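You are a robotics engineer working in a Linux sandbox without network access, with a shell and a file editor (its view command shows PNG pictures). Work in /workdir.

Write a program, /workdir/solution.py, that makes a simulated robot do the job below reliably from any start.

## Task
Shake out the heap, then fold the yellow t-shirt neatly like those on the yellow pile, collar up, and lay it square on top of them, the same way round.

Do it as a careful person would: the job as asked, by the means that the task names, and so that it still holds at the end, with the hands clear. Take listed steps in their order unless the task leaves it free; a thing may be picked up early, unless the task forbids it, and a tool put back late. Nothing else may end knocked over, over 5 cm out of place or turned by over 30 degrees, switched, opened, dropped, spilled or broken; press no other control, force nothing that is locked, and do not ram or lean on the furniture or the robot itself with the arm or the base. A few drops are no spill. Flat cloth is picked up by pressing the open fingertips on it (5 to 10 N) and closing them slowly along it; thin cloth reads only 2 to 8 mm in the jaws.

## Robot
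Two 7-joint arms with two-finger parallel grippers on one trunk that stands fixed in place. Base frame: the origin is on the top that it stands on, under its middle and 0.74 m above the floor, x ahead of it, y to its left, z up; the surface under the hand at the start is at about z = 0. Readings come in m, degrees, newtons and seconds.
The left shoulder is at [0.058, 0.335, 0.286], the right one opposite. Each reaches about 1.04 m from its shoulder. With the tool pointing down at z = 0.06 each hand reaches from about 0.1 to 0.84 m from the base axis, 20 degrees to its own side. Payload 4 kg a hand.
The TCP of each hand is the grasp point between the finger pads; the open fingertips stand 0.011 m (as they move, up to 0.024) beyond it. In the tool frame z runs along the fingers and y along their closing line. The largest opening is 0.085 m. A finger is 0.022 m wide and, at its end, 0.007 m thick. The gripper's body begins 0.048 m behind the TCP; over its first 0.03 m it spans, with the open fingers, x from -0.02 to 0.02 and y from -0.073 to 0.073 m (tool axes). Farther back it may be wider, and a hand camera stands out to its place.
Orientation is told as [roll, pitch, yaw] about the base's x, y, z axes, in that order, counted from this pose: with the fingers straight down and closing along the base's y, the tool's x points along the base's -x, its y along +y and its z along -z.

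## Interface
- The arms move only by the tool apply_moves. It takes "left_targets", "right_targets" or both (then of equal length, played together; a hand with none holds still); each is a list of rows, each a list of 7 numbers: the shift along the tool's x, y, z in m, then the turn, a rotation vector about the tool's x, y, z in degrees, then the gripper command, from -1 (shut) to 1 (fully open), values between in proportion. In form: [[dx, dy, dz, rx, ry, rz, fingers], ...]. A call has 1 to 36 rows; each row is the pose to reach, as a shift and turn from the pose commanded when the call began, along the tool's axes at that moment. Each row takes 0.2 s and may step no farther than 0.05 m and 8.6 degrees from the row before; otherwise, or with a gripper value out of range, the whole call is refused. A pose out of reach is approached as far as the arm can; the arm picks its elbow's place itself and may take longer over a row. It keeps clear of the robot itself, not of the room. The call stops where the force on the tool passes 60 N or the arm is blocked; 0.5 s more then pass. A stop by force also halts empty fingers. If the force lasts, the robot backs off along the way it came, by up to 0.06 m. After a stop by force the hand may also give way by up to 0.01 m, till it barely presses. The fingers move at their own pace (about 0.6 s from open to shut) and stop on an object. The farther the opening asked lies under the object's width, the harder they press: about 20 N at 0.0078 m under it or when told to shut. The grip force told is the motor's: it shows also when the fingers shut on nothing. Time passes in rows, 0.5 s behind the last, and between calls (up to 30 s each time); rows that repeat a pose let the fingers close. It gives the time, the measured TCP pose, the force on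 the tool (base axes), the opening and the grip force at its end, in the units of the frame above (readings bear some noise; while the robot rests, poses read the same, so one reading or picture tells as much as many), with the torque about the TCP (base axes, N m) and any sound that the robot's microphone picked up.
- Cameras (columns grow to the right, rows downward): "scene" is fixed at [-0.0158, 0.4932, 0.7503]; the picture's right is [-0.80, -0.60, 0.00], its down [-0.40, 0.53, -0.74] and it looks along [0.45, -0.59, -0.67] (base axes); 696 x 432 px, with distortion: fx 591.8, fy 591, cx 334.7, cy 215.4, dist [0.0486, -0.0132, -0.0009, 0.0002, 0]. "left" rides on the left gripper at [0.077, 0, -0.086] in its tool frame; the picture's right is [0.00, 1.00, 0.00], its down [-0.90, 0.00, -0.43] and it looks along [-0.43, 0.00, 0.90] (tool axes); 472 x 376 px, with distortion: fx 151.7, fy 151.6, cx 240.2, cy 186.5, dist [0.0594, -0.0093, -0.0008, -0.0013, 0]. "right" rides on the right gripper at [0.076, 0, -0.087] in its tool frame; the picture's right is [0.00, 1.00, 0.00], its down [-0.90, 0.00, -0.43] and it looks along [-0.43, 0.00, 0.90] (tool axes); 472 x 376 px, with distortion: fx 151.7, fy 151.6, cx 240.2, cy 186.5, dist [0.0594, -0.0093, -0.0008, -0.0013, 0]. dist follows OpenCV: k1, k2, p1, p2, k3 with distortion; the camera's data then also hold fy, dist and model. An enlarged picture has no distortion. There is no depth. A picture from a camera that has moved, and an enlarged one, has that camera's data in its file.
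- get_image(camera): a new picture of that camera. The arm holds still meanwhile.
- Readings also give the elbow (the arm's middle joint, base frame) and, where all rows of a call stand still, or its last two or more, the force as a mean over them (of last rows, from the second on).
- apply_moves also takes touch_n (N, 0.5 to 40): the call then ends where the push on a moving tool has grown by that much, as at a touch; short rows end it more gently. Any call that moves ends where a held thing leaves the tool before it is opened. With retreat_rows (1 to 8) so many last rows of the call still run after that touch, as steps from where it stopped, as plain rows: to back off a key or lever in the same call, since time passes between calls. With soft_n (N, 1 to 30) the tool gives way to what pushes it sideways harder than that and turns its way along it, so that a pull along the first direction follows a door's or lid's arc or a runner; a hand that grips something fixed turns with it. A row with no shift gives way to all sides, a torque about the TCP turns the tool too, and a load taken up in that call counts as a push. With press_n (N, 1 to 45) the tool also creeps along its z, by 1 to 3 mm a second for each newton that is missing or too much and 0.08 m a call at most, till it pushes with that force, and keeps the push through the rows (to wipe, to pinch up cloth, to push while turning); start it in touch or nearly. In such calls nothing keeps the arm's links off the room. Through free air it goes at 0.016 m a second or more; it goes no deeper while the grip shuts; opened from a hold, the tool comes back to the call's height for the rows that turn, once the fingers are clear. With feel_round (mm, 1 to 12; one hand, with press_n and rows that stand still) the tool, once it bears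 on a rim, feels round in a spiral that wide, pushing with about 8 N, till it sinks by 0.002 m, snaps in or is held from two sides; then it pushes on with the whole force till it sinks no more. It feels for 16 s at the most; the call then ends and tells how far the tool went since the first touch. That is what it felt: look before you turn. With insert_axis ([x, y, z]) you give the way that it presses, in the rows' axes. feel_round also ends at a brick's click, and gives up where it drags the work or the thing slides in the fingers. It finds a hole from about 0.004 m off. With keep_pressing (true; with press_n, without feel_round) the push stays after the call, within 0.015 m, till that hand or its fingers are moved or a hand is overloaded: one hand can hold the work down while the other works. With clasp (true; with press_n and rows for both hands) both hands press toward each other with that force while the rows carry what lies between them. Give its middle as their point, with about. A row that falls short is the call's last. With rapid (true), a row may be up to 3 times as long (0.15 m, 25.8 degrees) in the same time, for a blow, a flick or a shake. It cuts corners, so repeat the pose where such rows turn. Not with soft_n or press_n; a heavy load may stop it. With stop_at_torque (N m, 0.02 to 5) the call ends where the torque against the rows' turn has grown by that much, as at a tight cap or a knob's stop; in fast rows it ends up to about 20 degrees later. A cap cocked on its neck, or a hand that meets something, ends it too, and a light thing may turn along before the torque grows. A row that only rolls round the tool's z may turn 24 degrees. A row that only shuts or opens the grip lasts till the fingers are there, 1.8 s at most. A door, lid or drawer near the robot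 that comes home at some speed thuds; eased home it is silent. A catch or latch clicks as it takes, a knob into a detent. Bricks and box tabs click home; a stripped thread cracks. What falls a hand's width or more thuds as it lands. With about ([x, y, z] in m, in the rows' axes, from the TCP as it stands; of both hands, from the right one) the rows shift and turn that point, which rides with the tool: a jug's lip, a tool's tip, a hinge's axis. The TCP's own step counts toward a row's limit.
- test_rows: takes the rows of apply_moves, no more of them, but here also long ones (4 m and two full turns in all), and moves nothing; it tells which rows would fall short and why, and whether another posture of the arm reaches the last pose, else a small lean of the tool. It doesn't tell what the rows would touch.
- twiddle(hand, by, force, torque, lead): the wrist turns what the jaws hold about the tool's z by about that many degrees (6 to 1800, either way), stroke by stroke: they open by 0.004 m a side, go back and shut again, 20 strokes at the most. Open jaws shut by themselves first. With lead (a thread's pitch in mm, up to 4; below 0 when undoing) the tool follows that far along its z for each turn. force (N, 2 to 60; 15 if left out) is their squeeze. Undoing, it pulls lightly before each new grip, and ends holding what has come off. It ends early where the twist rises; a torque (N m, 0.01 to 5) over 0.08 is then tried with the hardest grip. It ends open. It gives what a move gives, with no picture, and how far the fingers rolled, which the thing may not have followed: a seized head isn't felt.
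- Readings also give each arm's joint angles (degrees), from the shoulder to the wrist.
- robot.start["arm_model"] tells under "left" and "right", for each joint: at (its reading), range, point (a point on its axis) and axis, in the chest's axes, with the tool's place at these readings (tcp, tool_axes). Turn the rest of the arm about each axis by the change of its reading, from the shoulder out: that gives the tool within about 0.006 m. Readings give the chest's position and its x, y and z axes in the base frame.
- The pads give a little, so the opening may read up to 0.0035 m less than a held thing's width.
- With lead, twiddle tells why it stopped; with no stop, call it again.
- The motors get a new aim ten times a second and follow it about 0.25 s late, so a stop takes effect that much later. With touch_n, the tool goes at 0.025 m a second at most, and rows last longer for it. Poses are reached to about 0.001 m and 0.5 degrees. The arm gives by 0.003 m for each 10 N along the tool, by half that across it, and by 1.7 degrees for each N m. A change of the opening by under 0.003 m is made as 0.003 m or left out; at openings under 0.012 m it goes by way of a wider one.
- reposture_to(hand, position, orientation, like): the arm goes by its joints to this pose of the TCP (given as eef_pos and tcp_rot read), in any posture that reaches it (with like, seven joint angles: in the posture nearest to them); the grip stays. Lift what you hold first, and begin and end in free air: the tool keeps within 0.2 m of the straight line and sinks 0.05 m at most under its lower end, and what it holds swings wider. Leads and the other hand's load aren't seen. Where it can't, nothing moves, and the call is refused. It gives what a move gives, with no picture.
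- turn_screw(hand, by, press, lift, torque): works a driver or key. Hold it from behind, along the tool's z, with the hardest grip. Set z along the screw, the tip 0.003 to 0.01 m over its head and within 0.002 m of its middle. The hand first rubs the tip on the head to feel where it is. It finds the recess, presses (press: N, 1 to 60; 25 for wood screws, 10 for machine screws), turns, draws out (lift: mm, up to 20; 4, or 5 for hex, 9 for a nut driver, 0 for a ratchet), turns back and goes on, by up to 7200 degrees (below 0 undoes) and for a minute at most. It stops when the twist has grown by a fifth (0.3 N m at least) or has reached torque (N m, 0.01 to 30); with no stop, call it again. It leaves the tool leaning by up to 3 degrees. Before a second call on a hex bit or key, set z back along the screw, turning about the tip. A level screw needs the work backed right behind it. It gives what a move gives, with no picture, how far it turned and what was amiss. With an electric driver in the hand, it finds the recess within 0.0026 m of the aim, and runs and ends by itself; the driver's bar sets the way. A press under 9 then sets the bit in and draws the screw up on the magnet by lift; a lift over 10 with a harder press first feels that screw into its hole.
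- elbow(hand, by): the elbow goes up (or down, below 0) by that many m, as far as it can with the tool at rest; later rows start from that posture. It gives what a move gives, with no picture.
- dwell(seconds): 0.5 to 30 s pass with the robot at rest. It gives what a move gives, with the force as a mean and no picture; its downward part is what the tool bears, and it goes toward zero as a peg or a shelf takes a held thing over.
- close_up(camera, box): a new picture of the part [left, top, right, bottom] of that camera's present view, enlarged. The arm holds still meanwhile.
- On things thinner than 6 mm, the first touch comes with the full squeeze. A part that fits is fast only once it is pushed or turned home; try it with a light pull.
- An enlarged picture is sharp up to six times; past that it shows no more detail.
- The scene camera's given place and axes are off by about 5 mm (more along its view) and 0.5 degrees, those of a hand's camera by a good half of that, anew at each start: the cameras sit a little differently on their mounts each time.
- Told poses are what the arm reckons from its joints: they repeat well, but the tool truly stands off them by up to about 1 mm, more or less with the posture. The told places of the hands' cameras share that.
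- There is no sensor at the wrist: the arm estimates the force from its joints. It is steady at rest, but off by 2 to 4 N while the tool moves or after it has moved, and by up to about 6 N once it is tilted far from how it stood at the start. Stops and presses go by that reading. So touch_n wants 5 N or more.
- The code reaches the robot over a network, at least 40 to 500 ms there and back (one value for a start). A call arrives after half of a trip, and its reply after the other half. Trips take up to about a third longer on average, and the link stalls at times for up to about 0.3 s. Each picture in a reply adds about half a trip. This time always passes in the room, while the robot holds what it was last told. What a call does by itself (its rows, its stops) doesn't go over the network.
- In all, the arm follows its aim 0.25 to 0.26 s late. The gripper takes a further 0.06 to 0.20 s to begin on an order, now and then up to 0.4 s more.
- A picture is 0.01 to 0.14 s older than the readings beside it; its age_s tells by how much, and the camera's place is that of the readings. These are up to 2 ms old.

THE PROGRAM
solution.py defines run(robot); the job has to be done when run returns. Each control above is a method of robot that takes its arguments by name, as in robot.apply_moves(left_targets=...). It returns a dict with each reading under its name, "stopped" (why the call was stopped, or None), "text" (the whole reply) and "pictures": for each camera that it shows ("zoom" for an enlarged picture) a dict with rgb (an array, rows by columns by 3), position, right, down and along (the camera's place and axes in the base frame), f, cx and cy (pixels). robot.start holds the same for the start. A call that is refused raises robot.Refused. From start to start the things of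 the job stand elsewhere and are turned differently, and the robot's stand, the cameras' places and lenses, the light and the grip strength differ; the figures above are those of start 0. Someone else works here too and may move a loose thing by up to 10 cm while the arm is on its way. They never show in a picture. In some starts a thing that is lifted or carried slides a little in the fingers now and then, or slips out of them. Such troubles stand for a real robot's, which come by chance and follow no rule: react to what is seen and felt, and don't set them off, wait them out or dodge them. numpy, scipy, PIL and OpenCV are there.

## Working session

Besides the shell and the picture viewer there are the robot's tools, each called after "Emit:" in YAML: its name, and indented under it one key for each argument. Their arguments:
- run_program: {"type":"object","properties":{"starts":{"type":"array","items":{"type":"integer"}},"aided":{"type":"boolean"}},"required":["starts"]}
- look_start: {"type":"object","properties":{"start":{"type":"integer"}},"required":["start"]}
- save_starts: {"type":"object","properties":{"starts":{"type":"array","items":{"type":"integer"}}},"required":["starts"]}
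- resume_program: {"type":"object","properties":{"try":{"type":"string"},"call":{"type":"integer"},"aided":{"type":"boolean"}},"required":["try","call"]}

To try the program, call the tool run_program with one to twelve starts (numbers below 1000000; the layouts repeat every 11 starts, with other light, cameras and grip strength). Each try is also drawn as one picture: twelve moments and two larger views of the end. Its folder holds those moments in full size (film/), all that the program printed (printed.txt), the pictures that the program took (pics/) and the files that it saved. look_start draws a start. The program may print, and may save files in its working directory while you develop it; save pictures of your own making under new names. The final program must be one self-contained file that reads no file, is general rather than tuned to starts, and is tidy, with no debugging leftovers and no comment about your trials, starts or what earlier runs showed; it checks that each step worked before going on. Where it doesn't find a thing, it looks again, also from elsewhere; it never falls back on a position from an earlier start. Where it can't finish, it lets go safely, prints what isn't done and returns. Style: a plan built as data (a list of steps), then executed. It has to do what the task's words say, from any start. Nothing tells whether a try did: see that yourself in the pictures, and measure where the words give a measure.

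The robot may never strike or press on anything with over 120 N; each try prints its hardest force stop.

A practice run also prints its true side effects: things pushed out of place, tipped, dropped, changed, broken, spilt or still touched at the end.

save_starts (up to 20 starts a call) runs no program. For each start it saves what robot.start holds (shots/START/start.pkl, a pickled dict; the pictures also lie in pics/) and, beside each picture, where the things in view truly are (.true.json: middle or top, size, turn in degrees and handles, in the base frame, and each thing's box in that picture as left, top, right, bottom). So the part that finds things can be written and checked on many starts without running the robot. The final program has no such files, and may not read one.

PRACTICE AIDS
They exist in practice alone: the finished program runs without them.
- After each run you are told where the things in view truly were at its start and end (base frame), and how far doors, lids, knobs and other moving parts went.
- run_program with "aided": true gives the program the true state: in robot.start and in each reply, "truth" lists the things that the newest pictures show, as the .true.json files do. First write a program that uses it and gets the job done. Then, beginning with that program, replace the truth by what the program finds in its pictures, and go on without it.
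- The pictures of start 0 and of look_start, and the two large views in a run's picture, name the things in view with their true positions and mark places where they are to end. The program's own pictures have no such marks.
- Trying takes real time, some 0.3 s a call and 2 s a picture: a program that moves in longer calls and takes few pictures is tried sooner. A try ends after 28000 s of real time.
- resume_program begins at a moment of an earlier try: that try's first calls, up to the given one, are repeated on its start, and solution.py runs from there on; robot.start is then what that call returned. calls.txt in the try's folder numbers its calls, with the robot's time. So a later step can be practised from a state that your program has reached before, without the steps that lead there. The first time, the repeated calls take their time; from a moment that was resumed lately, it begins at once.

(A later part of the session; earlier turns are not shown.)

```bash
cd /workdir; cat src/f_haul.py src/g_layout.py src/h_handle.py
```

```text
# ---------------------------------------------------------------- moving cloth, as data

THINNEST, FIRM = 0.0002, 0.001       # the least openings that tell of cloth, and of a good grip
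BOTH_HALVES = 0.0044                 # and of both halves of a folded shirt

# How to take cloth: the way out over its edge (None if any will do), the fingers' opening, their
# lean toward the cloth, the least thickness to be caught, their height, and their push in N.
Grip = namedtuple("Grip", "outward opening lean thick floor press", defaults=(None, 0.04, 0, FIRM, 0.0, 7))
# A place on the way of the gripped points, with the turn of the cloth since it was taken.
Stop = namedtuple("Stop", "points z turn lean slack", defaults=(0, (0, 0), CARRYING))
# Where and how to take cloth; way(points, hands) gives the stops that take it up and lay it down.
# On the way it may be stretched to a span.
Haul = namedtuple("Haul", "points grip way hands span", defaults=(None, None))
Hold = namedtuple("Hold", "cost hands yaws")

SIDE_GRIPS = vec(-0.177, 0.075)      # along the shirt: at the hem and at the sleeve
SIDE_BITES = vec(0.019, 0.032)       # cloth taken into the fingers there
FLAT_EDGES = vec(HALF_WIDTH, 0.22)
SHOULDER_BITE = 0.024
SHORTFALL = 0.004                    # of the shoulders from the hem
TIP_SPAN = 0.41                      # between the hands when they lay two far tips
TIP_LINE = 0.125                     # where far tips are laid, ahead of the middle of a place


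def route_of(stops, hold):
    """The hands' aims at the stops; a hand whose yaw is None turns as suits its arm."""
    return [{hand: aim(xy, z, natural_yaw(hand, xy) if yaw is None else yaw + stop.turn, stop.slack, lean)
             for hand, yaw, xy, z, lean in zip(hold.hands, hold.yaws, stop.points, stop.z * vec(1, 1),
                                               stop.lean + 0 * stop.points)}
            for stop in stops]


def taking(points, grip):
    """The stop at which the open fingers stand on the cloth, the inner one on its point."""
    if grip.outward is None:
        return Stop(points, grip.floor + 0.007, slack=PLUCKING)
    sine = np.sin(np.radians(grip.lean))
    return Stop(points + grip.outward * grip.opening / 2,
                grip.floor + 0.005 + (grip.opening / 2 + 0.007) * sine,
                lean=-grip.outward * grip.lean, slack=PINCHING)


def aside(hand):
    return aim(vec(0.27, 0.38 * SIDES[hand]), 0.38, 180, LOOSE)


def best_hold(haul, room):
    """The hands and yaws that do a haul with the least strain."""
    points, grip = haul.points, haul.grip
    holds = [Hold(1e4, None, None)]
    for hands in [haul.hands] if haul.hands else itertools.permutations((0, 1), len(points)):
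        if len(hands) == 2 and abs(crossing(*points[list(hands)])) > 115:
            continue
        up, down = haul.way(points, hands)
        stops = [taking(points, grip)] + up[1:] + down
        hanging = np.concatenate([stop.points for stop in stops])
        brushing = ((excess(0.08 - MAP.sample(room.from_tall, hanging)) / 0.01) ** 2).sum()
        for yaws in grip_yaws(stops, grip, hands):
            route = route_of(stops, Hold(0, hands, yaws))
            aims = [[stage.get(hand) or aside(hand) for hand in (0, 1)] for stage in route]
            path, cost = fit_path(aims, partial(strain, room=room), 0.3)
            holds.append(Hold(cost + brushing + (8 * excess(strain(path, room).max() - 2)) ** 2,
                              hands, yaws))
    return min(holds, key=lambda hold: hold.cost)


def grip_yaws(stops, grip, hands):
    """The ways round in which the hands can take a grip without winding up their wrists."""
    if grip.outward is None:
        return [(None,) * len(hands)]
    points = stops[0].points
    naturals = vec(*([natural_yaw(hand, xy) - stop.turn
                      for hand, xy in zip(hands, stop.points - WRIST * np.sin(np.radians(stop.lean)))]
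                     for stop in stops))
    choices = [wrapped(bearing(grip.outward) + 90 * vec(*senses), naturals.mean(0))
               for senses in itertools.product(SIDES, repeat=len(hands))]
    choices = [yaws for yaws in choices if not cameras_meet(points, yaws)]
    twists = [abs(yaws - naturals).max() for yaws in choices]
    return [yaws for yaws, twist in zip(choices, twists) if twist <= max(min(twists) + 15, 165)]


def cameras_meet(points, yaws):
    """Whether two hands near one another have their cameras on the sides that face each other."""
    return (len(points) == 2 and span_of(points) < 0.2
            and (toward(yaws) @ (points[0] - points[1]) * SIDES > 0).all())


def span_of(points):
    return length(points[0] - points[1])


def widened(stops, span):
    """The stops with their two points set a span apart."""
    return [stop._replace(points=stop.points.mean(0) + unit(stop.points - stop.points.mean(0)) * span / 2)
            for stop in stops]


def uncrossed(points, hands):
    """Two points in the order in which the hands reach them without crossing."""
    return points if abs(crossing(*points[list(hands)])) < 90 else points[::-1]


def swing(start, end, z, hands, lean=vec(0, 0)):
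    """Stops that carry two points to two others, turning so that the arms do not cross."""
    middles = vec(start.mean(0), end.mean(0))
    lines = vec(start[0] - start[1], end[0] - end[1])
    crossed = vec(*(crossing(*points[list(hands)]) for points in (start, end)))
    naturals = bearing(lines) - crossed
    turn = crossed[1] - crossed[0] + wrapped(naturals[1] - naturals[0])
    count = int(abs(turn) / 30) + 1
    stops = []
    for part in np.arange(1, count + 1) / count:
        share = vec(1 - part, part)
        half = toward(bearing(lines[0]) + turn * part) * (share @ length(lines)) / 2
        stops.append(Stop(share @ middles + SIDES[:, None] * half, z, turn * part, lean * part))
    return stops


def lifting(points, inward, z):
    """Stops that peel cloth off the table until it hangs, moving a little toward its middle."""
    return [Stop(points + inward * 0.4, z * 0.4), Stop(points + inward * 0.9, z)]


def laying(points, inward, depth, floor, turn, pointing, drag=0.03, leans=(0, 15, 30)):
    """Stops that lay hanging cloth down, so that it trails inward from the points."""
    trail = inward * np.reshape(depth, (-1, 1))
    return [Stop(points + trail + inward * drag, floor + depth, turn, pointing * leans[0]),
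            Stop(points + trail * 0.35, floor + depth * 0.3, turn, pointing * leans[1]),
            Stop(points, floor + 0.012, turn, pointing * leans[2], LAYING)]


def trailing(point, grip, zone, side, depth):
    """The haul that lifts the shirt by one point and lays it across the zone as a strip."""
    end, inward = zone.at(0.07, vec(side * (depth / 2 - 0.04))), across(toward(zone.angle)) * -side

    def way(points, hands):
        return ([Stop(points, 0.2), Stop(points, depth), Stop(zone.at(0.04, vec(0)), depth)],
                laying(end, inward, depth - 0.08, 0.0, 0, inward))
    return Haul(point[None], grip, way)


def spreading(points, grip, centre, ends, goal, depth, hands, longest, sideways=False):
    """The haul that lifts the shirt by two points and lays it down in a goal.

    ends(hands) gives the points at which the hands are to end if the cloth lets them part so far.
    The fingers end pointing along the cloth, or sideways toward one another.
    """
    def way(start, order):
        end, z = ends(order), depth + 0.04
        inward = goal.centre - end.mean(0)
        span = np.clip(span_of(start) - 0.01, 0.17, span_of(end) - 0.02)
        up = lifting(start, centre - start.mean(0), z)
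        up += swing(up[-1].points, widened([Stop(end + inward, z)], span)[0].points, z, order)
        pointing = unit(end.mean(0) - end if sideways else inward)
        return up, laying(end, unit(inward), depth, 0.0, up[-1].turn, pointing)
    return Haul(points, grip, way, hands, longest)


def by_tips(points, centre, zone, depth=0.32):
    ends = zone.at(TIP_LINE, SIDES * TIP_SPAN / 2)
    return spreading(points, Grip(), centre, partial(uncrossed, ends), zone, depth, None, 0.45)


def by_hem(corners, shirt, goal, hands):
    """The haul that lays a shirt by its side seams at the hem, which keeps both plies even."""
    outward = SIDES[:, None] * across(toward(shirt.angle))
    points, span = corners + toward(shirt.angle) * 0.02 - outward * 0.024, 0.262
    ends = goal.at(0.018 - HALF_LENGTH, SIDES * span / 2)
    return spreading(points, Grip(outward, 0.032), shirt.centre, lambda _: ends, goal, 0.38, hands, span, True)


def turning_over(sleeves, shirt, goal, hands):
    """The haul that turns a shirt over. The end that is held flops back, so it is not the hem."""
    ends = goal.at(SLEEVE[0], -SIDES * (SLEEVE[1] + 0.02))
    return spreading(sleeves, Grip(), shirt.centre, lambda _: ends, goal, 0.33, hands, 0.43)


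def side_grip(shirt, side, edges):
    """The points and the grip for taking one side, by its edges at the hem and at the sleeve."""
    return shirt.at(SIDE_GRIPS, side * (edges - SIDE_BITES)), Grip(across(toward(shirt.angle)) * side, 0.034)


def by_side(shirt, side, edges=FLAT_EDGES):
    """The haul that lifts a shirt by one side and lays it back, so that the other sleeve trails out flat."""
    points, grip = side_grip(shirt, side, edges)
    held, far = edges - SIDE_BITES, shirt.at(SIDE_GRIPS + (0.012, 0), -side * vec(0.19, 0.27))

    def way(start, hands):
        z = held + SLEEVE_END + 0.035
        return (lifting(start, far - start, z) + [Stop(far, z)],
                laying(start, -grip.outward, held + HALF_WIDTH, 0.0, 0, grip.outward, 0.02))
    return Haul(points, grip, way)


def folding(points, grip, crease, floor):
    """The haul that turns a flap over, in an arc about the crease."""
    reach = (points - crease) @ grip.outward
    ends = points - 2 * reach[:, None] * grip.outward

    def way(start, hands):
        stops = []
        for part in np.linspace(0, 1, 7)[1:]:
            gone = (1 - np.cos(np.pi * part)) / 2
            z = (floor + 0.004) * gone + 0.78 * reach * np.sin(np.pi * part)
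            stops.append(Stop(start + (ends - start) * gone, z, 0, grip.outward * 36 * part, LAYING))
        return stops[:3], stops[3:]
    return Haul(points, grip, way)


def side_fold(shirt, side, edges=FLAT_EDGES):
    return folding(*side_grip(shirt, side, edges), shirt.at(0, side * FOLD_LINE), 0.008)


def half_fold(strip, grips=SIDES * STRIP_GRIP, shoulders=vec(0.172, 0.172)):
    """The haul that lays the shoulders just short of the hem."""
    crease = strip.at((shoulders + SHORTFALL - HALF_LENGTH) / 2, grips)
    return folding(strip.at(shoulders - SHOULDER_BITE, grips), Grip(toward(strip.angle), 0.034), crease, 0.014)


def transfer(bundle, pile, hem=0.09, depth=0.16):
    """The haul that takes a folded shirt by its hem and shoulders and lays it on the pile."""
    grip = Grip(toward(bundle.angle), 0.05, 7, BOTH_HALVES + 0.0012)
    back, z = -toward(pile.angle), PILE_TOP + depth + 0.05

    def way(start, hands):
        end = pile.at(*bundle.local(start).T) - back * 0.009
        up = lifting(start, -grip.outward * depth / 2, z)
        up += swing(up[-1].points, end, z, hands, back * 40)
        down = laying(end, back, depth, PILE_TOP + 0.01, up[-1].turn, back, 0.0, (50, 45, 40))
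        return up + [down[0]._replace(z=z)], down
    return Haul(bundle.at(hem - 0.058, SIDES * STRIP_GRIP), grip, way)


# ---------------------------------------------------------------- where to work

ORDERS = (0, 1), (1, 0)              # the hands that take a shirt's left and right side


class Layout:
    """Chooses where and which way round the shirt is to lie."""

    EXTRA_LAY = 12                   # the cost of taking it up once more
    # Points on one half of a shirt's rim, and within it.
    RIM = vec((-0.195, 0.05), (-0.195, 0.1), (-0.195, 0.146), (-0.14, 0.146), (-0.08, 0.146),
              (-0.02, 0.146), (0.025, 0.19), (0.1, 0.225), (0.135, 0.17), (0.16, 0.12),
              (0.195, 0.05), (-0.1, 0.04), (0.05, 0.04))
    # Where the two hands pass while they open it, and while they lay it by the hem and fold it.
    OPENING = [((ahead, left), (ahead, -left))
               for ahead, left in ((-0.2, 0.22), (-0.08, 0.205), (0.02, 0.205), (0.125, 0.205), (-0.18, 0.13))]
    FOLDING = ([((ahead, left), (ahead, -left))
                for ahead, left in ((-0.18, 0.13), (0.22, 0.13), (-0.18, 0.072), (0.16, 0.072))]
               + [((-0.18, side * hem), (0.07, side * cuff))
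                  for side in SIDES for hem, cuff in ((0.13, 0.205), (0.05, 0))])

    def __init__(self, room, pile):
        self.room, self.pile = room, pile
        self.zone = min(self.candidates(self.OPENING, 8), key=self.opening)
        self.places = self.candidates(self.FOLDING, 18)
        extra = np.concatenate([self.cramping(place) for place in self.places]) + self.EXTRA_LAY
        # By order of the hands and place: the costs of holding its hem and its sleeves.
        self.hems = np.array([self.hem_holds(place) for place in self.places]).T
        self.sleeves = np.array([self.sleeve_holds(place) for place in self.places]).T
        # By face (down, up) and place: what is still to pay if it lies flat, and if it does not yet.
        self.flat = vec([self.finishing(place) for place in self.places], [1e4] * len(self.places))
        self.loose = np.full_like(self.flat, 1e4)
        for face in (0, 0, 0, 1, 1, 1):
            relaid = self.hems + (self.hems + self.flat[face]).min(1, keepdims=True)
            self.loose[face] = relaid.min(0) + extra
            self.flat[face] = np.minimum(self.flat[face], self.loose[face])
            turned = self.sleeves + (self.sleeves[::-1] + self.loose[0]).min(1, keepdims=True)
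            self.flat[1] = np.minimum(self.flat[1], turned.min(0) + extra)

    def candidates(self, passes, count):
        """The places that look best by a rough reckoning, at most one for each direction."""
        ticks = np.arange(0.2, 0.66, 0.01), np.arange(-0.4, 0.41, 0.01)
        centres = np.stack(np.meshgrid(*ticks), -1).reshape(-1, 2)
        ranked = []
        for angle in range(0, 360, 15):
            effort = self.cramping(Place(centres, angle)) + self.reaching(Place(centres, angle), passes)
            ranked.append((effort.min(), Place(centres[effort.argmin()], angle)))
        ranked.sort(key=lambda entry: entry[0])
        return [place for effort, place in ranked[:count] if effort < 3 * ranked[0][0] + 60]

    def cramping(self, place):
        """The cost of a shirt's nearness to other things, above all to the pile."""
        cost = 0
        for (ahead, left), side in itertools.product(self.RIM, SIDES):
            xy = np.atleast_2d(place.at(ahead, side * left))
            cost = cost + ((excess(0.025 - MAP.sample(self.room.from_clutter, xy)) / 0.014) ** 2
                           + (excess(0.035 - MAP.sample(self.room.from_pile, xy)) / 0.012) ** 2)
        return cost

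    def reaching(self, place, passes):
        """A rough cost of the hands' passing pairs of points in a place."""
        def one(hand, xy):
            reach = length(xy - SHOULDERS[hand, :2])
            tall = np.minimum(MAP.sample(self.room.from_tall, xy),
                              MAP.sample(self.room.from_walls, xy) + 0.03)
            return ((excess(reach - 0.62) / 0.06) ** 2 + (excess(0.32 - reach) / 0.05) ** 2
                    + (excess(0.15 - tall) / 0.04) ** 2 + (excess(0.1 - tall) / 0.01) ** 2
                    + (excess(0.13 - trunk_distance(raised(xy, 0.08))) / 0.025) ** 2)

        def both(left, right):
            return one(0, left) + one(1, right) + (excess(abs(crossing(left, right)) - 60) / 20) ** 2

        pairs = [[np.atleast_2d(place.at(*point)) for point in pair] for pair in passes]
        return sum(np.minimum(both(a, b), both(b, a)) for a, b in pairs)

    def opening(self, zone):
        """The cost of working a shirt open in a zone."""
        tips = by_tips(zone.at(TIP_LINE, SIDES * TIP_SPAN / 2), zone.centre, zone)
        return (1.5 * (self.cramping(zone) + self.reaching(zone, self.OPENING)).item()
                + best_hold(tips, self.room).cost + min(self.hem_holds(zone)) / 2
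                + (zone.centre[1] / 0.08) ** 2)

    def hem_holds(self, shirt):
        """The costs of laying a shirt by its hem, in either order of the hands."""
        corners = shirt.at(-HALF_LENGTH, SIDES * HALF_WIDTH)
        return [best_hold(by_hem(corners, shirt, shirt, hands), self.room).cost for hands in ORDERS]

    def sleeve_holds(self, shirt):
        """The costs of turning a shirt over where it lies, in either order of the hands."""
        sleeves, goal = shirt.at(SLEEVE[0], SIDES * SLEEVE[1]), Place(shirt.centre, shirt.angle + 180)
        return [best_hold(turning_over(sleeves, shirt, goal, hands), self.room).cost for hands in ORDERS]

    def finishing(self, shirt):
        """The cost of folding a shirt that lies face down, and of taking it to the pile."""
        hauls = [side_fold(shirt, side) for side in SIDES]
        hauls += [half_fold(shirt), transfer(Place(shirt.at(-0.105), shirt.angle + 180), self.pile)]
        return self.cramping(shirt).item() + sum(best_hold(haul, self.room).cost for haul in hauls)

    def best_lay(self, lay, holds, rest):
        """The cost and the haul of the best of the lays toward the likeliest places."""
        hauls = [(lay(self.places[index], hands), rest[index]) for order, hands in enumerate(ORDERS)
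                 for index in (holds[order] + rest).argsort()[:4]]
        return min(((best_hold(haul, self.room).cost + later, haul) for haul, later in hauls),
                   key=lambda choice: choice[0])

    def hem_lay(self, outline, hem, face):
        """The best lay by the hem; the face is None while it is unknown."""
        rest = self.flat.mean(0) if face is None else self.flat[face]
        return self.best_lay(partial(by_hem, hem_corners(outline, hem), hem), self.hems, rest)

    def turn(self, outline, shirt):
        """The best way to turn over a shirt that lies open and face up."""
        lay = partial(turning_over, sleeve_tips(outline, shirt), shirt)
        return self.best_lay(lay, self.sleeves[::-1], self.loose[0])


# ---------------------------------------------------------------- moving cloth, by hand

class Handler(Arms):
    """Looks at cloth, takes it, stretches and shakes it and lets it go."""

    TAUT = 4.5                       # the pull of stretched cloth on both hands together, in N

    def __init__(self, robot):
        super().__init__(robot)
        self.errors = np.zeros((2, 6))   # of the cameras' mounts
        self.overview = None             # the whole picture behind the last close-up

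    def picture(self, hand):
        return self.robot.get_image(camera=HANDS[hand])["pictures"][HANDS[hand]]

    def travel(self, goals, opening=None, clear=0.13):
        """Rises, crosses over and comes down at {hand: aim}. A hand without an aim stands aside."""
        route = [{}, {}, {}, {}]
        for hand, now in enumerate(self.poses()):
            goal = goals.get(hand) or aside(hand)
            up, over = (vec(*pose[:2], max(pose[2], clear), *pose[3:]) for pose in (now, goal.pose))
            aims = (Aim(up, CARRYING), Aim((up + over) / 2, LOOSE),
                    Aim(over, np.maximum(goal.slack, CARRYING)), goal)
            for stage, one in zip(route, aims):
                stage[hand] = one
        self.go(route, opening=opening)

    def viewpoint(self, target, distance):
        """The hand and pose from which a camera looks best at a point on the table."""
        now, choices = self.poses(), []
        for hand, tilt, turn in itertools.product((0, 1), (0, -12, 12, 24, 36), range(-90, 91, 30)):
            lean = unit(target - SHOULDERS[hand, :2]) * tilt
            pose = vec(0, 0, 0, natural_yaw(hand, target) + turn, *lean)
            axes = tool_axes(pose)
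            pose[:3] = raised(target, 0) - axes[2] * (distance - 0.11) - axes[0] * 0.05
            pair = np.array([pose if other == hand else aside(other).pose for other in (0, 1)])
            cost = ((strain(pair, self.room) ** 2).sum() + (tilt / 15) ** 2
                    + abs(pose[3] - now[hand, 3]) / 150)
            choices.append((cost, hand, pose))
        return min(choices, key=lambda choice: choice[0])[1:]

    def close_up(self, hand, target, radius):
        self.overview = picture = corrected(self.picture(hand), self.errors[hand])
        ring = raised(target + toward(np.arange(0, 360, 30)) * radius, 0.02)
        column, row, _ = project(picture, ring)
        height, width = picture["rgb"].shape[:2]
        box = np.clip((column.min(), row.min(), column.max(), row.max()), 0, (width, height) * 2)
        reply = self.robot.close_up(camera=HANDS[hand], box=box.astype(int).tolist())
        return corrected(reply["pictures"]["zoom"], self.errors[hand])

    def look(self, target, radius, z, other=None):
        """The outline of the yellow thing about a point; looks again until it is all in view."""
        outline = None
        for _ in range(3):
            hand, pose = self.viewpoint(target, min(0.56, 0.2 + 1.35 * radius))
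            self.travel({hand: Aim(pose, VIEWING)})
            self.untwist()
            outline = find_outline(self.close_up(hand, target, radius), target, z, radius + 0.1, other)
            if outline and outline.whole:
                break
            target, radius = (outline.centre, radius + 0.04) if outline else (target, radius + 0.1)
        if not outline:
            raise Unseen("no yellow cloth is in view")
        return outline

    def look_again(self, picture, target, radius):
        """A second picture of a point, from a little to the side of one that was just taken."""
        poses = self.poses()
        hand = length(poses[:, :3] - picture["position"]).argmin()
        steps = np.zeros((2, 2, 6))
        steps[:, hand, :2] = SIDES[:, None] * unit(picture["right"][:2]) * 0.08
        moved = (poses + steps)[(strain(poses + steps, self.room) ** 2).sum(-1).argmin()]
        self.go([{hand: Aim(moved[hand], CARRYING)}])
        return self.close_up(hand, target, radius)

    def openings(self, hands, opening):
        return np.where(np.isin((0, 1), hands), opening, self.opening)

    def check_hold(self, hands, thick=THINNEST):
        if min(self.width(hand) for hand in hands) < thick:
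            raise Trouble("a hand has lost its cloth")

    def pinch(self, grip, hands, outward):
        """Presses the open fingers on the cloth and shuts them, the inner one nearly at rest."""
        start, shift = self.poses(), np.zeros((2, 6))
        shift[:, :2] = 0.2 * tool_axes(start)[:, 1, :2] if grip.outward is None else -0.6 * outward
        shift[:, 2] = -np.sin(np.radians(grip.lean))
        shares = [0, 0, 0, 0, 0.2, 0.4, 0.6, 0.8, 1, 1, 1]
        self.play([start + shift * share * grip.opening / 2 for share in shares],
                  [self.openings(hands, grip.opening * (1 - share)) for share in shares],
                  hands, **({"press_n": grip.press} if grip.press else {}))

    def take(self, points, grip, hold):
        """Takes hold of the cloth; a hand that misses it tries farther in. Gives the gripped points."""
        self.travel(route_of([taking(points, grip)], hold)[0], self.openings(hold.hands, grip.opening))
        start, hands, outward = self.poses(), hold.hands, np.zeros((2, 2))
        if grip.outward is not None:
            outward[list(hands)] = grip.outward
        for tries in (1, 2, 3):
            self.pinch(grip, hands, outward)
            hands = tuple(hand for hand in hands if self.width(hand) < (grip.thick if tries < 3 else FIRM))
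            if not hands:
                return self.gripped(hold)
            if tries == 3 or not grip.press:
                raise Trouble("a hand caught no cloth")
            grip = grip._replace(opening=grip.opening + 0.008)
            start[:, :2] -= outward * 0.005
            over = start + vec(0, 0, 0.015, 0, 0, 0)
            self.play([over] * 3 + [start], self.openings(hands, grip.opening), hands)

    def gripped(self, hold):
        return self.poses()[list(hold.hands), :2]

    def carry(self, stops, hold, **options):
        self.check_hold(hold.hands)
        self.go(route_of(stops, hold), **options)

    def stretch(self, longest):
        """Draws the hands apart until the cloth between them is taut. Gives the span to keep."""
        step, line = longest / 25, unit(np.subtract(*self.poses()[:, :3]))
        slack = (self.force(1) - self.force(0)) @ line
        for _ in range(16):
            poses = self.poses()
            span = length(np.subtract(*poses[:, :3]))
            if span > longest - step / 2 or (self.force(1) - self.force(0)) @ line - slack > self.TAUT:
                break
            poses[:, :3] += SIDES[:, None] * line * step / 2
            self.go([{hand: Aim(pose, LAYING) for hand, pose in enumerate(poses)}], rest=1)
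        return span - step / 2

    def shake(self, hands):
        """Jerks the cloth: up and down in one hand, to and fro between two."""
        start, strokes = self.poses(), np.zeros((2, 2, 6))
        strokes[:, hands, 2] = -0.08 if len(hands) == 1 else -0.03
        if len(hands) == 2:
            strokes[..., :2] = 0.07 * SIDES[:, None, None] * across(unit(np.subtract(*start[:, :2])))
        stroke = strokes[(strain(start + strokes, self.room) ** 2).sum(-1).argmin()]
        self.play([start + stroke * share for share in (1, 0, 1, 0, 1, 0, 0)], hands=hands, rapid=True)

    def let_go(self, hands, opening=0.03):
        """Opens with the lower finger at rest, and draws the fingers out along their length."""
        start = self.poses()
        _, closing, forward = np.moveaxis(tool_axes(start), 1, 0)
        upper = np.c_[closing * np.clip(closing[:, 2:] * 5, -1, 1) * opening / 2, np.zeros((2, 3))]
        self.play([start + upper * share for share in (0.5, 1, 1)], self.openings(hands, opening), hands)
        back = start + upper - np.c_[forward * 0.04, np.zeros((2, 3))]
        self.go([{hand: Aim(back[hand] + vec(0, 0, z, 0, 0, 0), slack) for hand in hands}
                 for z, slack in ((0.004, LAYING), (0.06, CARRYING))], speed=0.6)
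```

```bash
cd /workdir; cat src/i_job.py; cat hooks.py dev_main.py build.sh
```

```text
# ---------------------------------------------------------------- the job

# Where the hands look round from: x, distance from the middle, turn and forward lean.
STATIONS = vec((0.3, 0.24, 120, 0), (0.3, 0.24, 50, 0), (0.3, 0.26, 0, 26), (0.3, 0.17, 0, 26),
               (0.23, 0.215, 0, 26))
EASY, HARDEST = 70, 900              # costs of holds
MOST_LIFTS = 16
HEAP_GRIPS = (Grip(opening=0.055, floor=0.033, press=0), Grip(opening=0.055, floor=0.02, press=0), Grip())


class Job:
    """What is known of the room and the shirt, and the steps that change it."""

    def __init__(self, robot):
        self.arms = Handler(robot)
        self.pile = self.layout = None
        self.centre = None           # where the shirt is thought to be
        self.left_at = None          # the points at which it was last let go
        self.shirt = None            # its place, once it lies flat
        self.outline = None          # and its outline then
        self.carried = None          # the hold on it, and the stops that are to lay it on the pile
        self.surveys = 0
        self.last_try = False        # whether the present step cannot be tried again

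    def survey(self):
        arms = self.arms
        start, pictures = arms.poses(), []
        arms.go([{hand: aim(pose[:2], max(pose[2], 0.34), pose[3], CARRYING)
                  for hand, pose in enumerate(start)}])
        self.surveys += 1
        for x, y, turn, lean in STATIONS + (self.surveys - 1) * vec(-0.02, 0.06, 15, 0):
            arms.go([{hand: aim(vec(x, y * SIDES[hand]), 0.43, 180 + np.sign(start[hand, 3] - 180) * turn,
                                (0.01, 0.01, 10, 8, 8), (lean, 0)) for hand in (0, 1)}])
            pictures += [arms.picture(hand) for hand in (0, 1)]
        arms.errors = mounting_errors(pictures)
        pictures = [corrected(picture, arms.errors[k % 2]) for k, picture in enumerate(pictures)]
        things = yellow_things(pictures)
        points = np.concatenate([surface_points(pictures[4 + hand::2]) for hand in (0, 1)])
        arms.room = Room(pictures, points, np.any(things, 0))
        outlines = sorted((arms.look(MAP.xy[thing].mean(0), 0.17, 0.03) for thing in things[:2]),
                          key=Outline.squareness)
        pile = len(outlines) == 2 and as_folded(outlines[1], PILE_TOP, 0.04)
        if not pile:
            raise Trouble("the pile and the heap were not both found")
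        self.centre = outlines[0].centre
        self.set_pile(pile)

    def set_pile(self, pile):
        self.pile = pile
        self.arms.room.set_pile(pile)
        if not self.layout or length(pile.centre - self.layout.pile.centre) > 0.03:
            self.layout = Layout(self.arms.room, pile)

    def look(self, radius=0.29, z=0.005):
        """The shirt's outline. A shirt that is nowhere beside the pile is taken to be on it."""
        try:
            outline = self.arms.look(self.centre, radius, z, self.pile)
        except Unseen:
            self.centre = self.pile.centre
            raise
        if has_moved(self.pile, self.arms.overview, outline):
            with contextlib.suppress(Trouble):
                self.find_pile_again()
                outline = self.arms.look(self.centre, radius, z, self.pile)
        self.centre = outline.centre
        return outline

    def take(self, *choices):
        """Takes hold for the easiest haul of the first list of hauls that has an easy one.

        Gives the haul, the hold, and the stops that take the cloth up and lay it down.
        """
        tried = []
        for hauls in choices:
            tried += [(best_hold(haul, self.arms.room), haul) for haul in hauls]
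            hold, haul = min(tried, key=lambda pair: pair[0].cost)
            if hold.cost < EASY:
                break
        if hold.cost > HARDEST:
            raise Awkward("the cloth lies where the hands cannot take it")
        return (haul, hold, *haul.way(self.arms.take(haul.points, haul.grip, hold), hold.hands))

    def shake_and_lay(self, haul, hold, up, down):
        """Lifts the shirt, stretches it if two hands hold it, shakes it and lays it down again."""
        arms = self.arms
        self.centre = up[-1].points.mean(0)
        arms.carry(up, hold)
        if haul.span:
            down = widened(down, min(arms.stretch(haul.span), span_of(down[0].points)))
        arms.shake(hold.hands)
        arms.carry(down, hold)
        self.left_at = arms.gripped(hold)
        self.centre = (down[0].points + down[-1].points).mean(0) / 2
        arms.let_go(hold.hands)

    def lift(self, *choices):
        self.shake_and_lay(*self.take(*choices))

    def by_one(self, points, grip=Grip(), depth=0.5):
        return [trailing(point, grip, self.layout.zone, side, depth) for point in points for side in SIDES]

    def shake_out(self):
        """Lifts the shirt by its middle, from the table or from the pile, and shakes it."""
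        for grip in HEAP_GRIPS:
            if length(self.centre - self.pile.centre) < 0.08:
                grip = Grip(floor=PILE_TOP + 0.005)
            try:
                self.lift(self.by_one([self.centre], grip, 0.45))
                return
            except Trouble:
                self.put_down()
                with contextlib.suppress(Unseen):
                    self.look(0.2, 0.03)
        raise Trouble("the heap was not caught")

    def open_further(self, outline, history):
        """Lifts the shirt by two far tips; by one if it is bunched or two have gained nothing."""
        history.append((len(self.left_at), outline.area))
        hands, areas = zip(*history)
        far = outline.inside(outline.farthest(length(outline.edge - self.left_at.mean(0))))
        tips = vec(*(outline.inside(tip) for tip in next_tips(outline, self.left_at)))
        bunched = hands[-1] == 1 and hands[-2:] != (1, 1) and span_of(tips) < 0.37
        stuck = hands[-3:] == (2, 2, 2) and areas[-1] < 1.08 * areas[-3]
        if bunched or stuck:
            self.lift(self.by_one([far]), self.by_one(tips))
        else:
            depth = abs((outline.edge - tips[0]) @ across(unit(tips[0] - tips[1]))).max()
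            self.lift([by_tips(tips, outline.centre, self.layout.zone, np.clip(depth + 0.05, 0.32, 0.41))],
                      self.by_one(tips))

    def spread(self):
        """Works the shirt open until it lies flat and face down where it can be folded."""
        history, face, self.shirt = [], None, None
        lays = rumpled = 0           # lays by the hem in a row, and how many left it rumpled
        for _ in range(MOST_LIFTS):
            outline = self.look()
            hem = find_hem(outline)
            shirt = hem and open_shirt(outline, hem)
            face = face_of(outline, shirt) if shirt else face
            flat = shirt and lies_flat(outline, shirt)
            rumpled = 0 if flat or not lays else rumpled + (1 if outline.area > 0.8 * SHIRT_AREA else 2)
            try:
                if not hem or rumpled > 1 and not (shirt and face):
                    face, lays = None, 0
                    self.open_further(outline, history)
                    continue
                cost, haul = self.layout.hem_lay(outline, hem, face)
                cost, history = cost + 3 * 5 ** lays, []
                if flat and lays and face == 0 and self.layout.finishing(shirt) < cost:
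                    self.shirt, self.outline = shirt, outline
                    return
                lays += 1
                if shirt and face:
                    turning_cost, turning = self.layout.turn(outline, shirt)
                    if turning_cost < cost:
                        face, lays, haul = 0, 0, turning
                self.lift([haul])
            except Trouble:
                face, lays = None, 0
                self.put_down()
        raise Trouble("the shirt did not come open")

    def move(self, *hauls, speed=0.6):
        """Does the easiest of some hauls, gently."""
        _, hold, up, down = self.take(hauls)
        self.arms.carry(up, hold, speed=speed, rest=3)
        self.arms.carry(down, hold, speed=speed, rest=1)
        self.arms.let_go(hold.hands)

    def on_side(self, haul, side):
        return haul(self.shirt, side, side_edges(self.outline, self.shirt, side, SIDE_GRIPS))

    def unroll_sleeves(self):
        with contextlib.suppress(Awkward):
            for _ in range(4):
                rolled = SIDES[sleeves_out(self.outline, self.shirt) < 0.82]
                if not len(rolled):
                    return
                self.move(*(self.on_side(by_side, -side) for side in rolled), speed=0.9)
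                self.outline = self.look()
                hem = find_hem(self.outline)
                self.shirt = hem and open_shirt(self.outline, hem)
                if not (self.shirt and lies_flat(self.outline, self.shirt)):
                    raise Trouble("the shirt no longer lies flat")
        if sleeves_out(self.outline, self.shirt).min() < 0.28 and not self.last_try:
            raise Trouble("a sleeve stays tucked in")

    def fold_side(self, side):
        self.move(self.on_side(side_fold, side))

    def check_sides(self, *sides):
        self.outline = self.look(0.24)
        if not all(folded_to(self.outline, self.shirt, side) for side in sides):
            raise Trouble("a side is not folded straight")

    def fold_in_half(self):
        strip = centred(self.outline, self.shirt, np.linspace(-0.18, 0.12, 16))
        grips = steady_extent(self.outline, strip, 1, vec(0.14))[0, ::-1] - SIDES * 0.014
        self.move(half_fold(strip, grips, steady_extent(self.outline, strip, 0, grips)[:, 1]))
        self.centre = strip.at(-0.1)

    def check_folded(self):
        self.outline = self.look(0.17, 0.012)
        self.shirt = as_folded(self.outline, 0.02, 0.03)
        if not self.shirt:
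            raise Trouble("the shirt is not folded neatly")

    def find_pile_again(self):
        for radius in (0.15, 0.25):
            pile = as_folded(self.arms.look(self.pile.centre, radius, 0.03, self.shirt), PILE_TOP, 0.04)
            if pile:
                self.set_pile(pile)
                return
        raise Trouble("the pile is not to be seen")

    def take_up(self):
        arms = self.arms
        hem = steady_extent(self.outline, self.shirt, 0, SIDES * STRIP_GRIP)[:, 1]
        _, hold, up, down = self.take([transfer(self.shirt, self.pile, hem)])
        for stops in (up[:2], up[2:] + down[:1]):
            arms.carry(stops, hold, rest=3)
            arms.check_hold(hold.hands, THINNEST if self.last_try else BOTH_HALVES)
        self.carried = hold, down[1:]

    def lay_on_pile(self):
        arms, (hold, down) = self.arms, self.carried
        self.centre = self.pile.centre
        arms.carry(down, hold, speed=0.55)
        arms.let_go(hold.hands, 0.04)

    def check_pile(self):
        outline = self.arms.look(self.centre, 0.17, PILE_TOP + 0.015)
        faults = faults_on_pile(outline, self.arms.look_again(outline.picture, self.centre, 0.17), self.pile)
        if faults:
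            raise Trouble("the shirt on the pile is " + " and ".join(faults))

    def put_down(self):
        """Lays what the hands still hold across the free table, and opens them."""
        arms = self.arms
        shut = [hand for hand in (0, 1) if arms.opening[hand] == 0]
        with contextlib.suppress(Trouble, arms.robot.Refused):
            for hand in shut:
                if arms.width(hand) >= THINNEST and arms.poses()[hand, 2] > 0.1:
                    arms.play([arms.poses()] * 3, arms.openings([1 - hand], 0.04), [1 - hand])
                    arms.go([{hand: Aim(arms.poses()[hand], CARRYING), 1 - hand: aside(1 - hand)}])
                    hold = Hold(0, (hand,), (None,))
                    haul = self.by_one(arms.gripped(hold))[hand]
                    up, down = haul.way(haul.points, hold.hands)
                    self.shake_and_lay(haul, hold, up[1:], down)
                    return
        with contextlib.suppress(Trouble, arms.robot.Refused):
            arms.let_go(tuple(shut) or (0, 1))


# A step, how often it may be tried, and the step to go back to if it fails.
Step = namedtuple("Step", "name action arguments tries fallback")
SURVEY = "find the pile and the heap"
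SHAKE = "shake out the heap"
SPREAD = "spread the shirt face down"
ONE_SIDE = "see that one side is folded"
BOTH_SIDES = "see that both sides are folded"
FOLDED = "see that the shirt is folded"
FIND = "find the pile again"
PLAN = [
    Step(SURVEY, Job.survey, (), 3, SURVEY),
    Step(SHAKE, Job.shake_out, (), 3, SHAKE),
    Step(SPREAD, Job.spread, (), 3, SHAKE),
    Step("unroll the sleeves", Job.unroll_sleeves, (), 6, SPREAD),
    Step("fold in one side", Job.fold_side, (1,), 5, SPREAD),
    Step(ONE_SIDE, Job.check_sides, (1,), 5, SPREAD),
    Step("fold in the other side", Job.fold_side, (-1,), 5, ONE_SIDE),
    Step(BOTH_SIDES, Job.check_sides, (1, -1), 5, SPREAD),
    Step("fold the collar down to the hem", Job.fold_in_half, (), 5, BOTH_SIDES),
    Step(FOLDED, Job.check_folded, (), 6, SPREAD),
    Step(FIND, Job.find_pile_again, (), 3, FIND),
    Step("take up the folded shirt", Job.take_up, (), 5, FOLDED),
    Step("lay it on the pile", Job.lay_on_pile, (), 4, SHAKE),
    Step("see that it lies smooth and square", Job.check_pile, (), 4, SHAKE),
]


def run(robot):
    job, names, failures, index = Job(robot), [step.name for step in PLAN], Counter(), 0
    while index < len(PLAN):
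        step = PLAN[index]
        job.last_try = failures[step.name] + 1 == step.tries
        try:
            step.action(job, *step.arguments)
            index += 1
        except (Trouble, robot.Refused) as trouble:
            job.put_down()
            if job.last_try:
                print(f"Not done: {', '.join(names[index:])} ({trouble}).")
                return
            failures[step.name] += 1
            index = names.index(step.fallback)
"""development logging around core"""
import os,re,time,numpy as np,cv2,pickle
import core
START=int((re.findall(r'start(\d+)',os.getcwd()) or [0])[0])
T0=time.time(); LIMIT=[1e9]
def log(*a):
    with open('log.txt','a') as f: print(*a,file=f)
def R(v,n=3): return np.round(np.asarray(v,float),n).tolist()
class Spy:
    def __init__(s,robot): s.r=robot; s.start=robot.start; s.Refused=robot.Refused; s.n=0; s.truth=None
    def __getattr__(s,name):
        def call(**kw):
            if time.time()-T0>LIMIT[0]: raise SystemError('dev time cap')
            t=time.time()
            try: a=getattr(s.r,name)(**kw); s.n+=1
            except s.Refused as e: log('! refused',name,str(e)[:200]); raise
            if 'left_eef_pos' in a:
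                extra=[l for l in a['text'].split('\n') if not re.match(r'(time_s|left_|right_|chest|left joints|right joints|stops so)',l) and l]
                rows=len(kw.get('left_targets') or kw.get('right_targets') or [])
                log(f'  #{s.n}',name[:5],rows,{k:v for k,v in kw.items() if 'targets' not in k} or '',f"t{a['time_s']} ({time.time()-t:.0f}s)",extra or '',*[f"{h[0]} {R(a[h+'_eef_pos'])} F{[round(v) for v in a[h+'_wrist_force']]} w{a[h+'_gripper_width']} J{[round(v) for v in a[h+'_joint angles']]} e{a[h+'_elbow'][2]:.2f} |".replace(', ',',') for h in core.HANDS])
            for t in a.get('truth',[]):
                if t['name']=='yellow t-shirt' and name=='close_up': s.truth=t; log(f'  #{s.n} truth',t['own_corners'],t['neck'],t['lies_open'],t['top_z'])
            return a
        return call
import functools
from core import *
STATE={'n':0,'outline':None,'marks':[],'label':''}
def draw():
    o=STATE['outline']
    if o is None: return
    g=o.grid; rgb,_=g.view(o.picture,STATE.get('z',0.005)); im=rgb[...,::-1].copy()
    px=lambda xy:tuple(int(round(v)) for v in g.index(np.asarray(xy)[:2])[::-1])
    for xy,col in STATE['marks']: cv2.circle(im,px(xy),3,col,1)
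    c=np.round(g.index(o.centre)).astype(int); h=min(150,int(g.half/g.cell)); im=cv2.copyMakeBorder(im,h,h,h,h,0)[c[0]:c[0]+2*h,c[1]:c[1]+2*h]
    im=cv2.resize(np.ascontiguousarray(im[::-1,::-1]),(300,300),interpolation=cv2.INTER_CUBIC)
    t=f"{START}.{STATE['n']} {STATE['label']}"; cv2.putText(im,t,(2,14),0,0.5,(0,0,0),3); cv2.putText(im,t,(2,14),0,0.5,(255,255,255),1)
    cv2.imwrite(f"v{STATE['n']:02d}.png",im)
def fmt(v):
    if isinstance(v,Place): return f'P({R(v.centre)},{v.angle:.0f})'
    if isinstance(v,Haul): return 'Haul'+str(v.hands)+'->'+str(R(v.way(v.points,v.hands or (0,1)[:len(v.points)])[1][-1].points,2))
    if isinstance(v,np.ndarray): return str(R(v))
    if isinstance(v,(tuple,list)): return '('+','.join(map(fmt,v))+')'
    if isinstance(v,float): return f'{v:.3f}'
    if isinstance(v,Outline): return f'O({R(v.centre)},{v.area:.4f},{v.whole})'
    return str(v)[:40]
def trace(owner,name,before=None,after=None,quiet=False):
    f=getattr(owner,name)
    @functools.wraps(f)
    def g(*a,**k):
        if before: before(*a,**k)
        if not quiet and isinstance(owner,type): log('>',name,*[fmt(v) for v in a[1:]],k or '')
        try: r=f(*a,**k)
        except Exception as e:
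            if not getattr(e,'told',0): log('!',name,repr(e)); e.told=1; STATE['label']+=' !'+str(e)[:14]; draw()
            raise
        if after: after(r,*a,**k)
        if not quiet and r is not None: log('<',name,fmt(r))
        return r
    setattr(owner,name,g)
NAMES=np.repeat('far near bend+ bend- twist tw cross apartL apartR lean axis'.split(),[2,2,2,2,2,2,1,20,20,2,2]).tolist()+[f'{n}{h}{i}' for h in 'LR' for n,c in (('trunk',16),('floor',14),('clutter',16),('pile',16),('tall',16),('wall',16)) for i in range(c)]
def install():
    def looked(o,arms,target,radius,z,*a,**k):
        STATE.update(n=STATE['n']+1,outline=o,marks=[],label='',z=z); t=getattr(arms.robot,'truth',None)
        if t: STATE['marks']=[(p,(0,0,255)) for p in t['own_corners'][:2]]+[(p,(0,200,0)) for p in t['own_corners'][2:]]+[(t['neck'],(255,255,255))]
        draw(); pickle.dump((o.picture,target,radius,z,t),open(f"o{STATE['n']:02d}.pkl",'wb'))
    def taking(arms,points,grip,hold):
        STATE['marks']+=[(p,(255,0,0)) for p in points]
        STATE['label']+=' '+('one' if len(points)==1 else 'tips' if grip.outward is None else 'edge')+f'{hold.cost:.0f}'; draw()
    fit=core.fit_path
    def fit2(aims,straining,stiffness=1.0):
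        path,c=fit(aims,straining,stiffness)
        if stiffness==1.0:
            s=strain(path,straining.keywords['room']); k,i=np.unravel_index(s.argmax(),s.shape)
            if s.max()>1.5: log('  strain',round(s.max(),1),NAMES[i],i,'at',k,'of',len(path),R(path[k],2))
        return path,c
    core.fit_path=fit2
    def ran(steps,arms,path):
        if steps<len(path)-1:
            el,ang=arms.joints.along(arms.angles(),path); s=strain(path,arms.room,el)[steps+1]; i=s.argmax()
            log('  drift',steps,'of',len(path)-1,round(s.max(),1),NAMES[i],i,R(ang[steps+1],0))
    trace(Handler,'look',after=looked); trace(Handler,'take',before=taking); trace(Handler,'stretch'); trace(Arms,'clear_run',after=ran,quiet=True)
    trace(Outline,'rectangle')
    def part(r,arms,step):
        if r is None or not np.allclose(r,step[1]): log('  SAFE part',None if r is None else R(r,2))
    trace(Arms,'safe_part',after=part,quiet=True)
    for n in ('check_hold',): trace(Handler,n,quiet=True)
    for n in ('follow','go','play'): trace(Arms,n,quiet=True)
    trace(Job,'put_down'); trace(Job,'take',quiet=True)
    for n in ('find_hem','face_of','as_folded','open_shirt','lies_flat','neckline_contrast','folded_to','faults_on_pile','crease_contrast','sleeves_out'): trace(core,n)
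    trace(Layout,'hem_lay'); trace(Layout,'turn'); trace(Layout,'finishing',quiet=True)
    def surveyed(r,job): pickle.dump((job.arms.room,job.pile,job.centre,job.layout),open('room.pkl','wb')); log('zone',fmt(job.layout.zone))
    trace(Job,'survey',after=surveyed,quiet=True)
    for i,st in enumerate(core.PLAN):
        def act(job,*a,st=st):
            log('== STEP',st.name,'t',job.arms.reading['time_s'])
            try: getattr(job,st.action.__name__)(*a)
            except Exception as e: log('!! STEP',st.name,repr(e)); print('!!',st.name[:12],str(e)[:60]); raise
        core.PLAN[i]=st._replace(action=act)
import sys; sys.path.insert(0,'/workdir')
import core, hooks, traceback
hooks.install(); hooks.LIMIT[0]=52*60
def run(robot):
    try: core.run(hooks.Spy(robot))
    except Exception as e: hooks.log(traceback.format_exc()); print('CRASH',repr(e)[:80])
#!/bin/bash
cd /workdir && cat src/[a-z]_*.py > core.py
```

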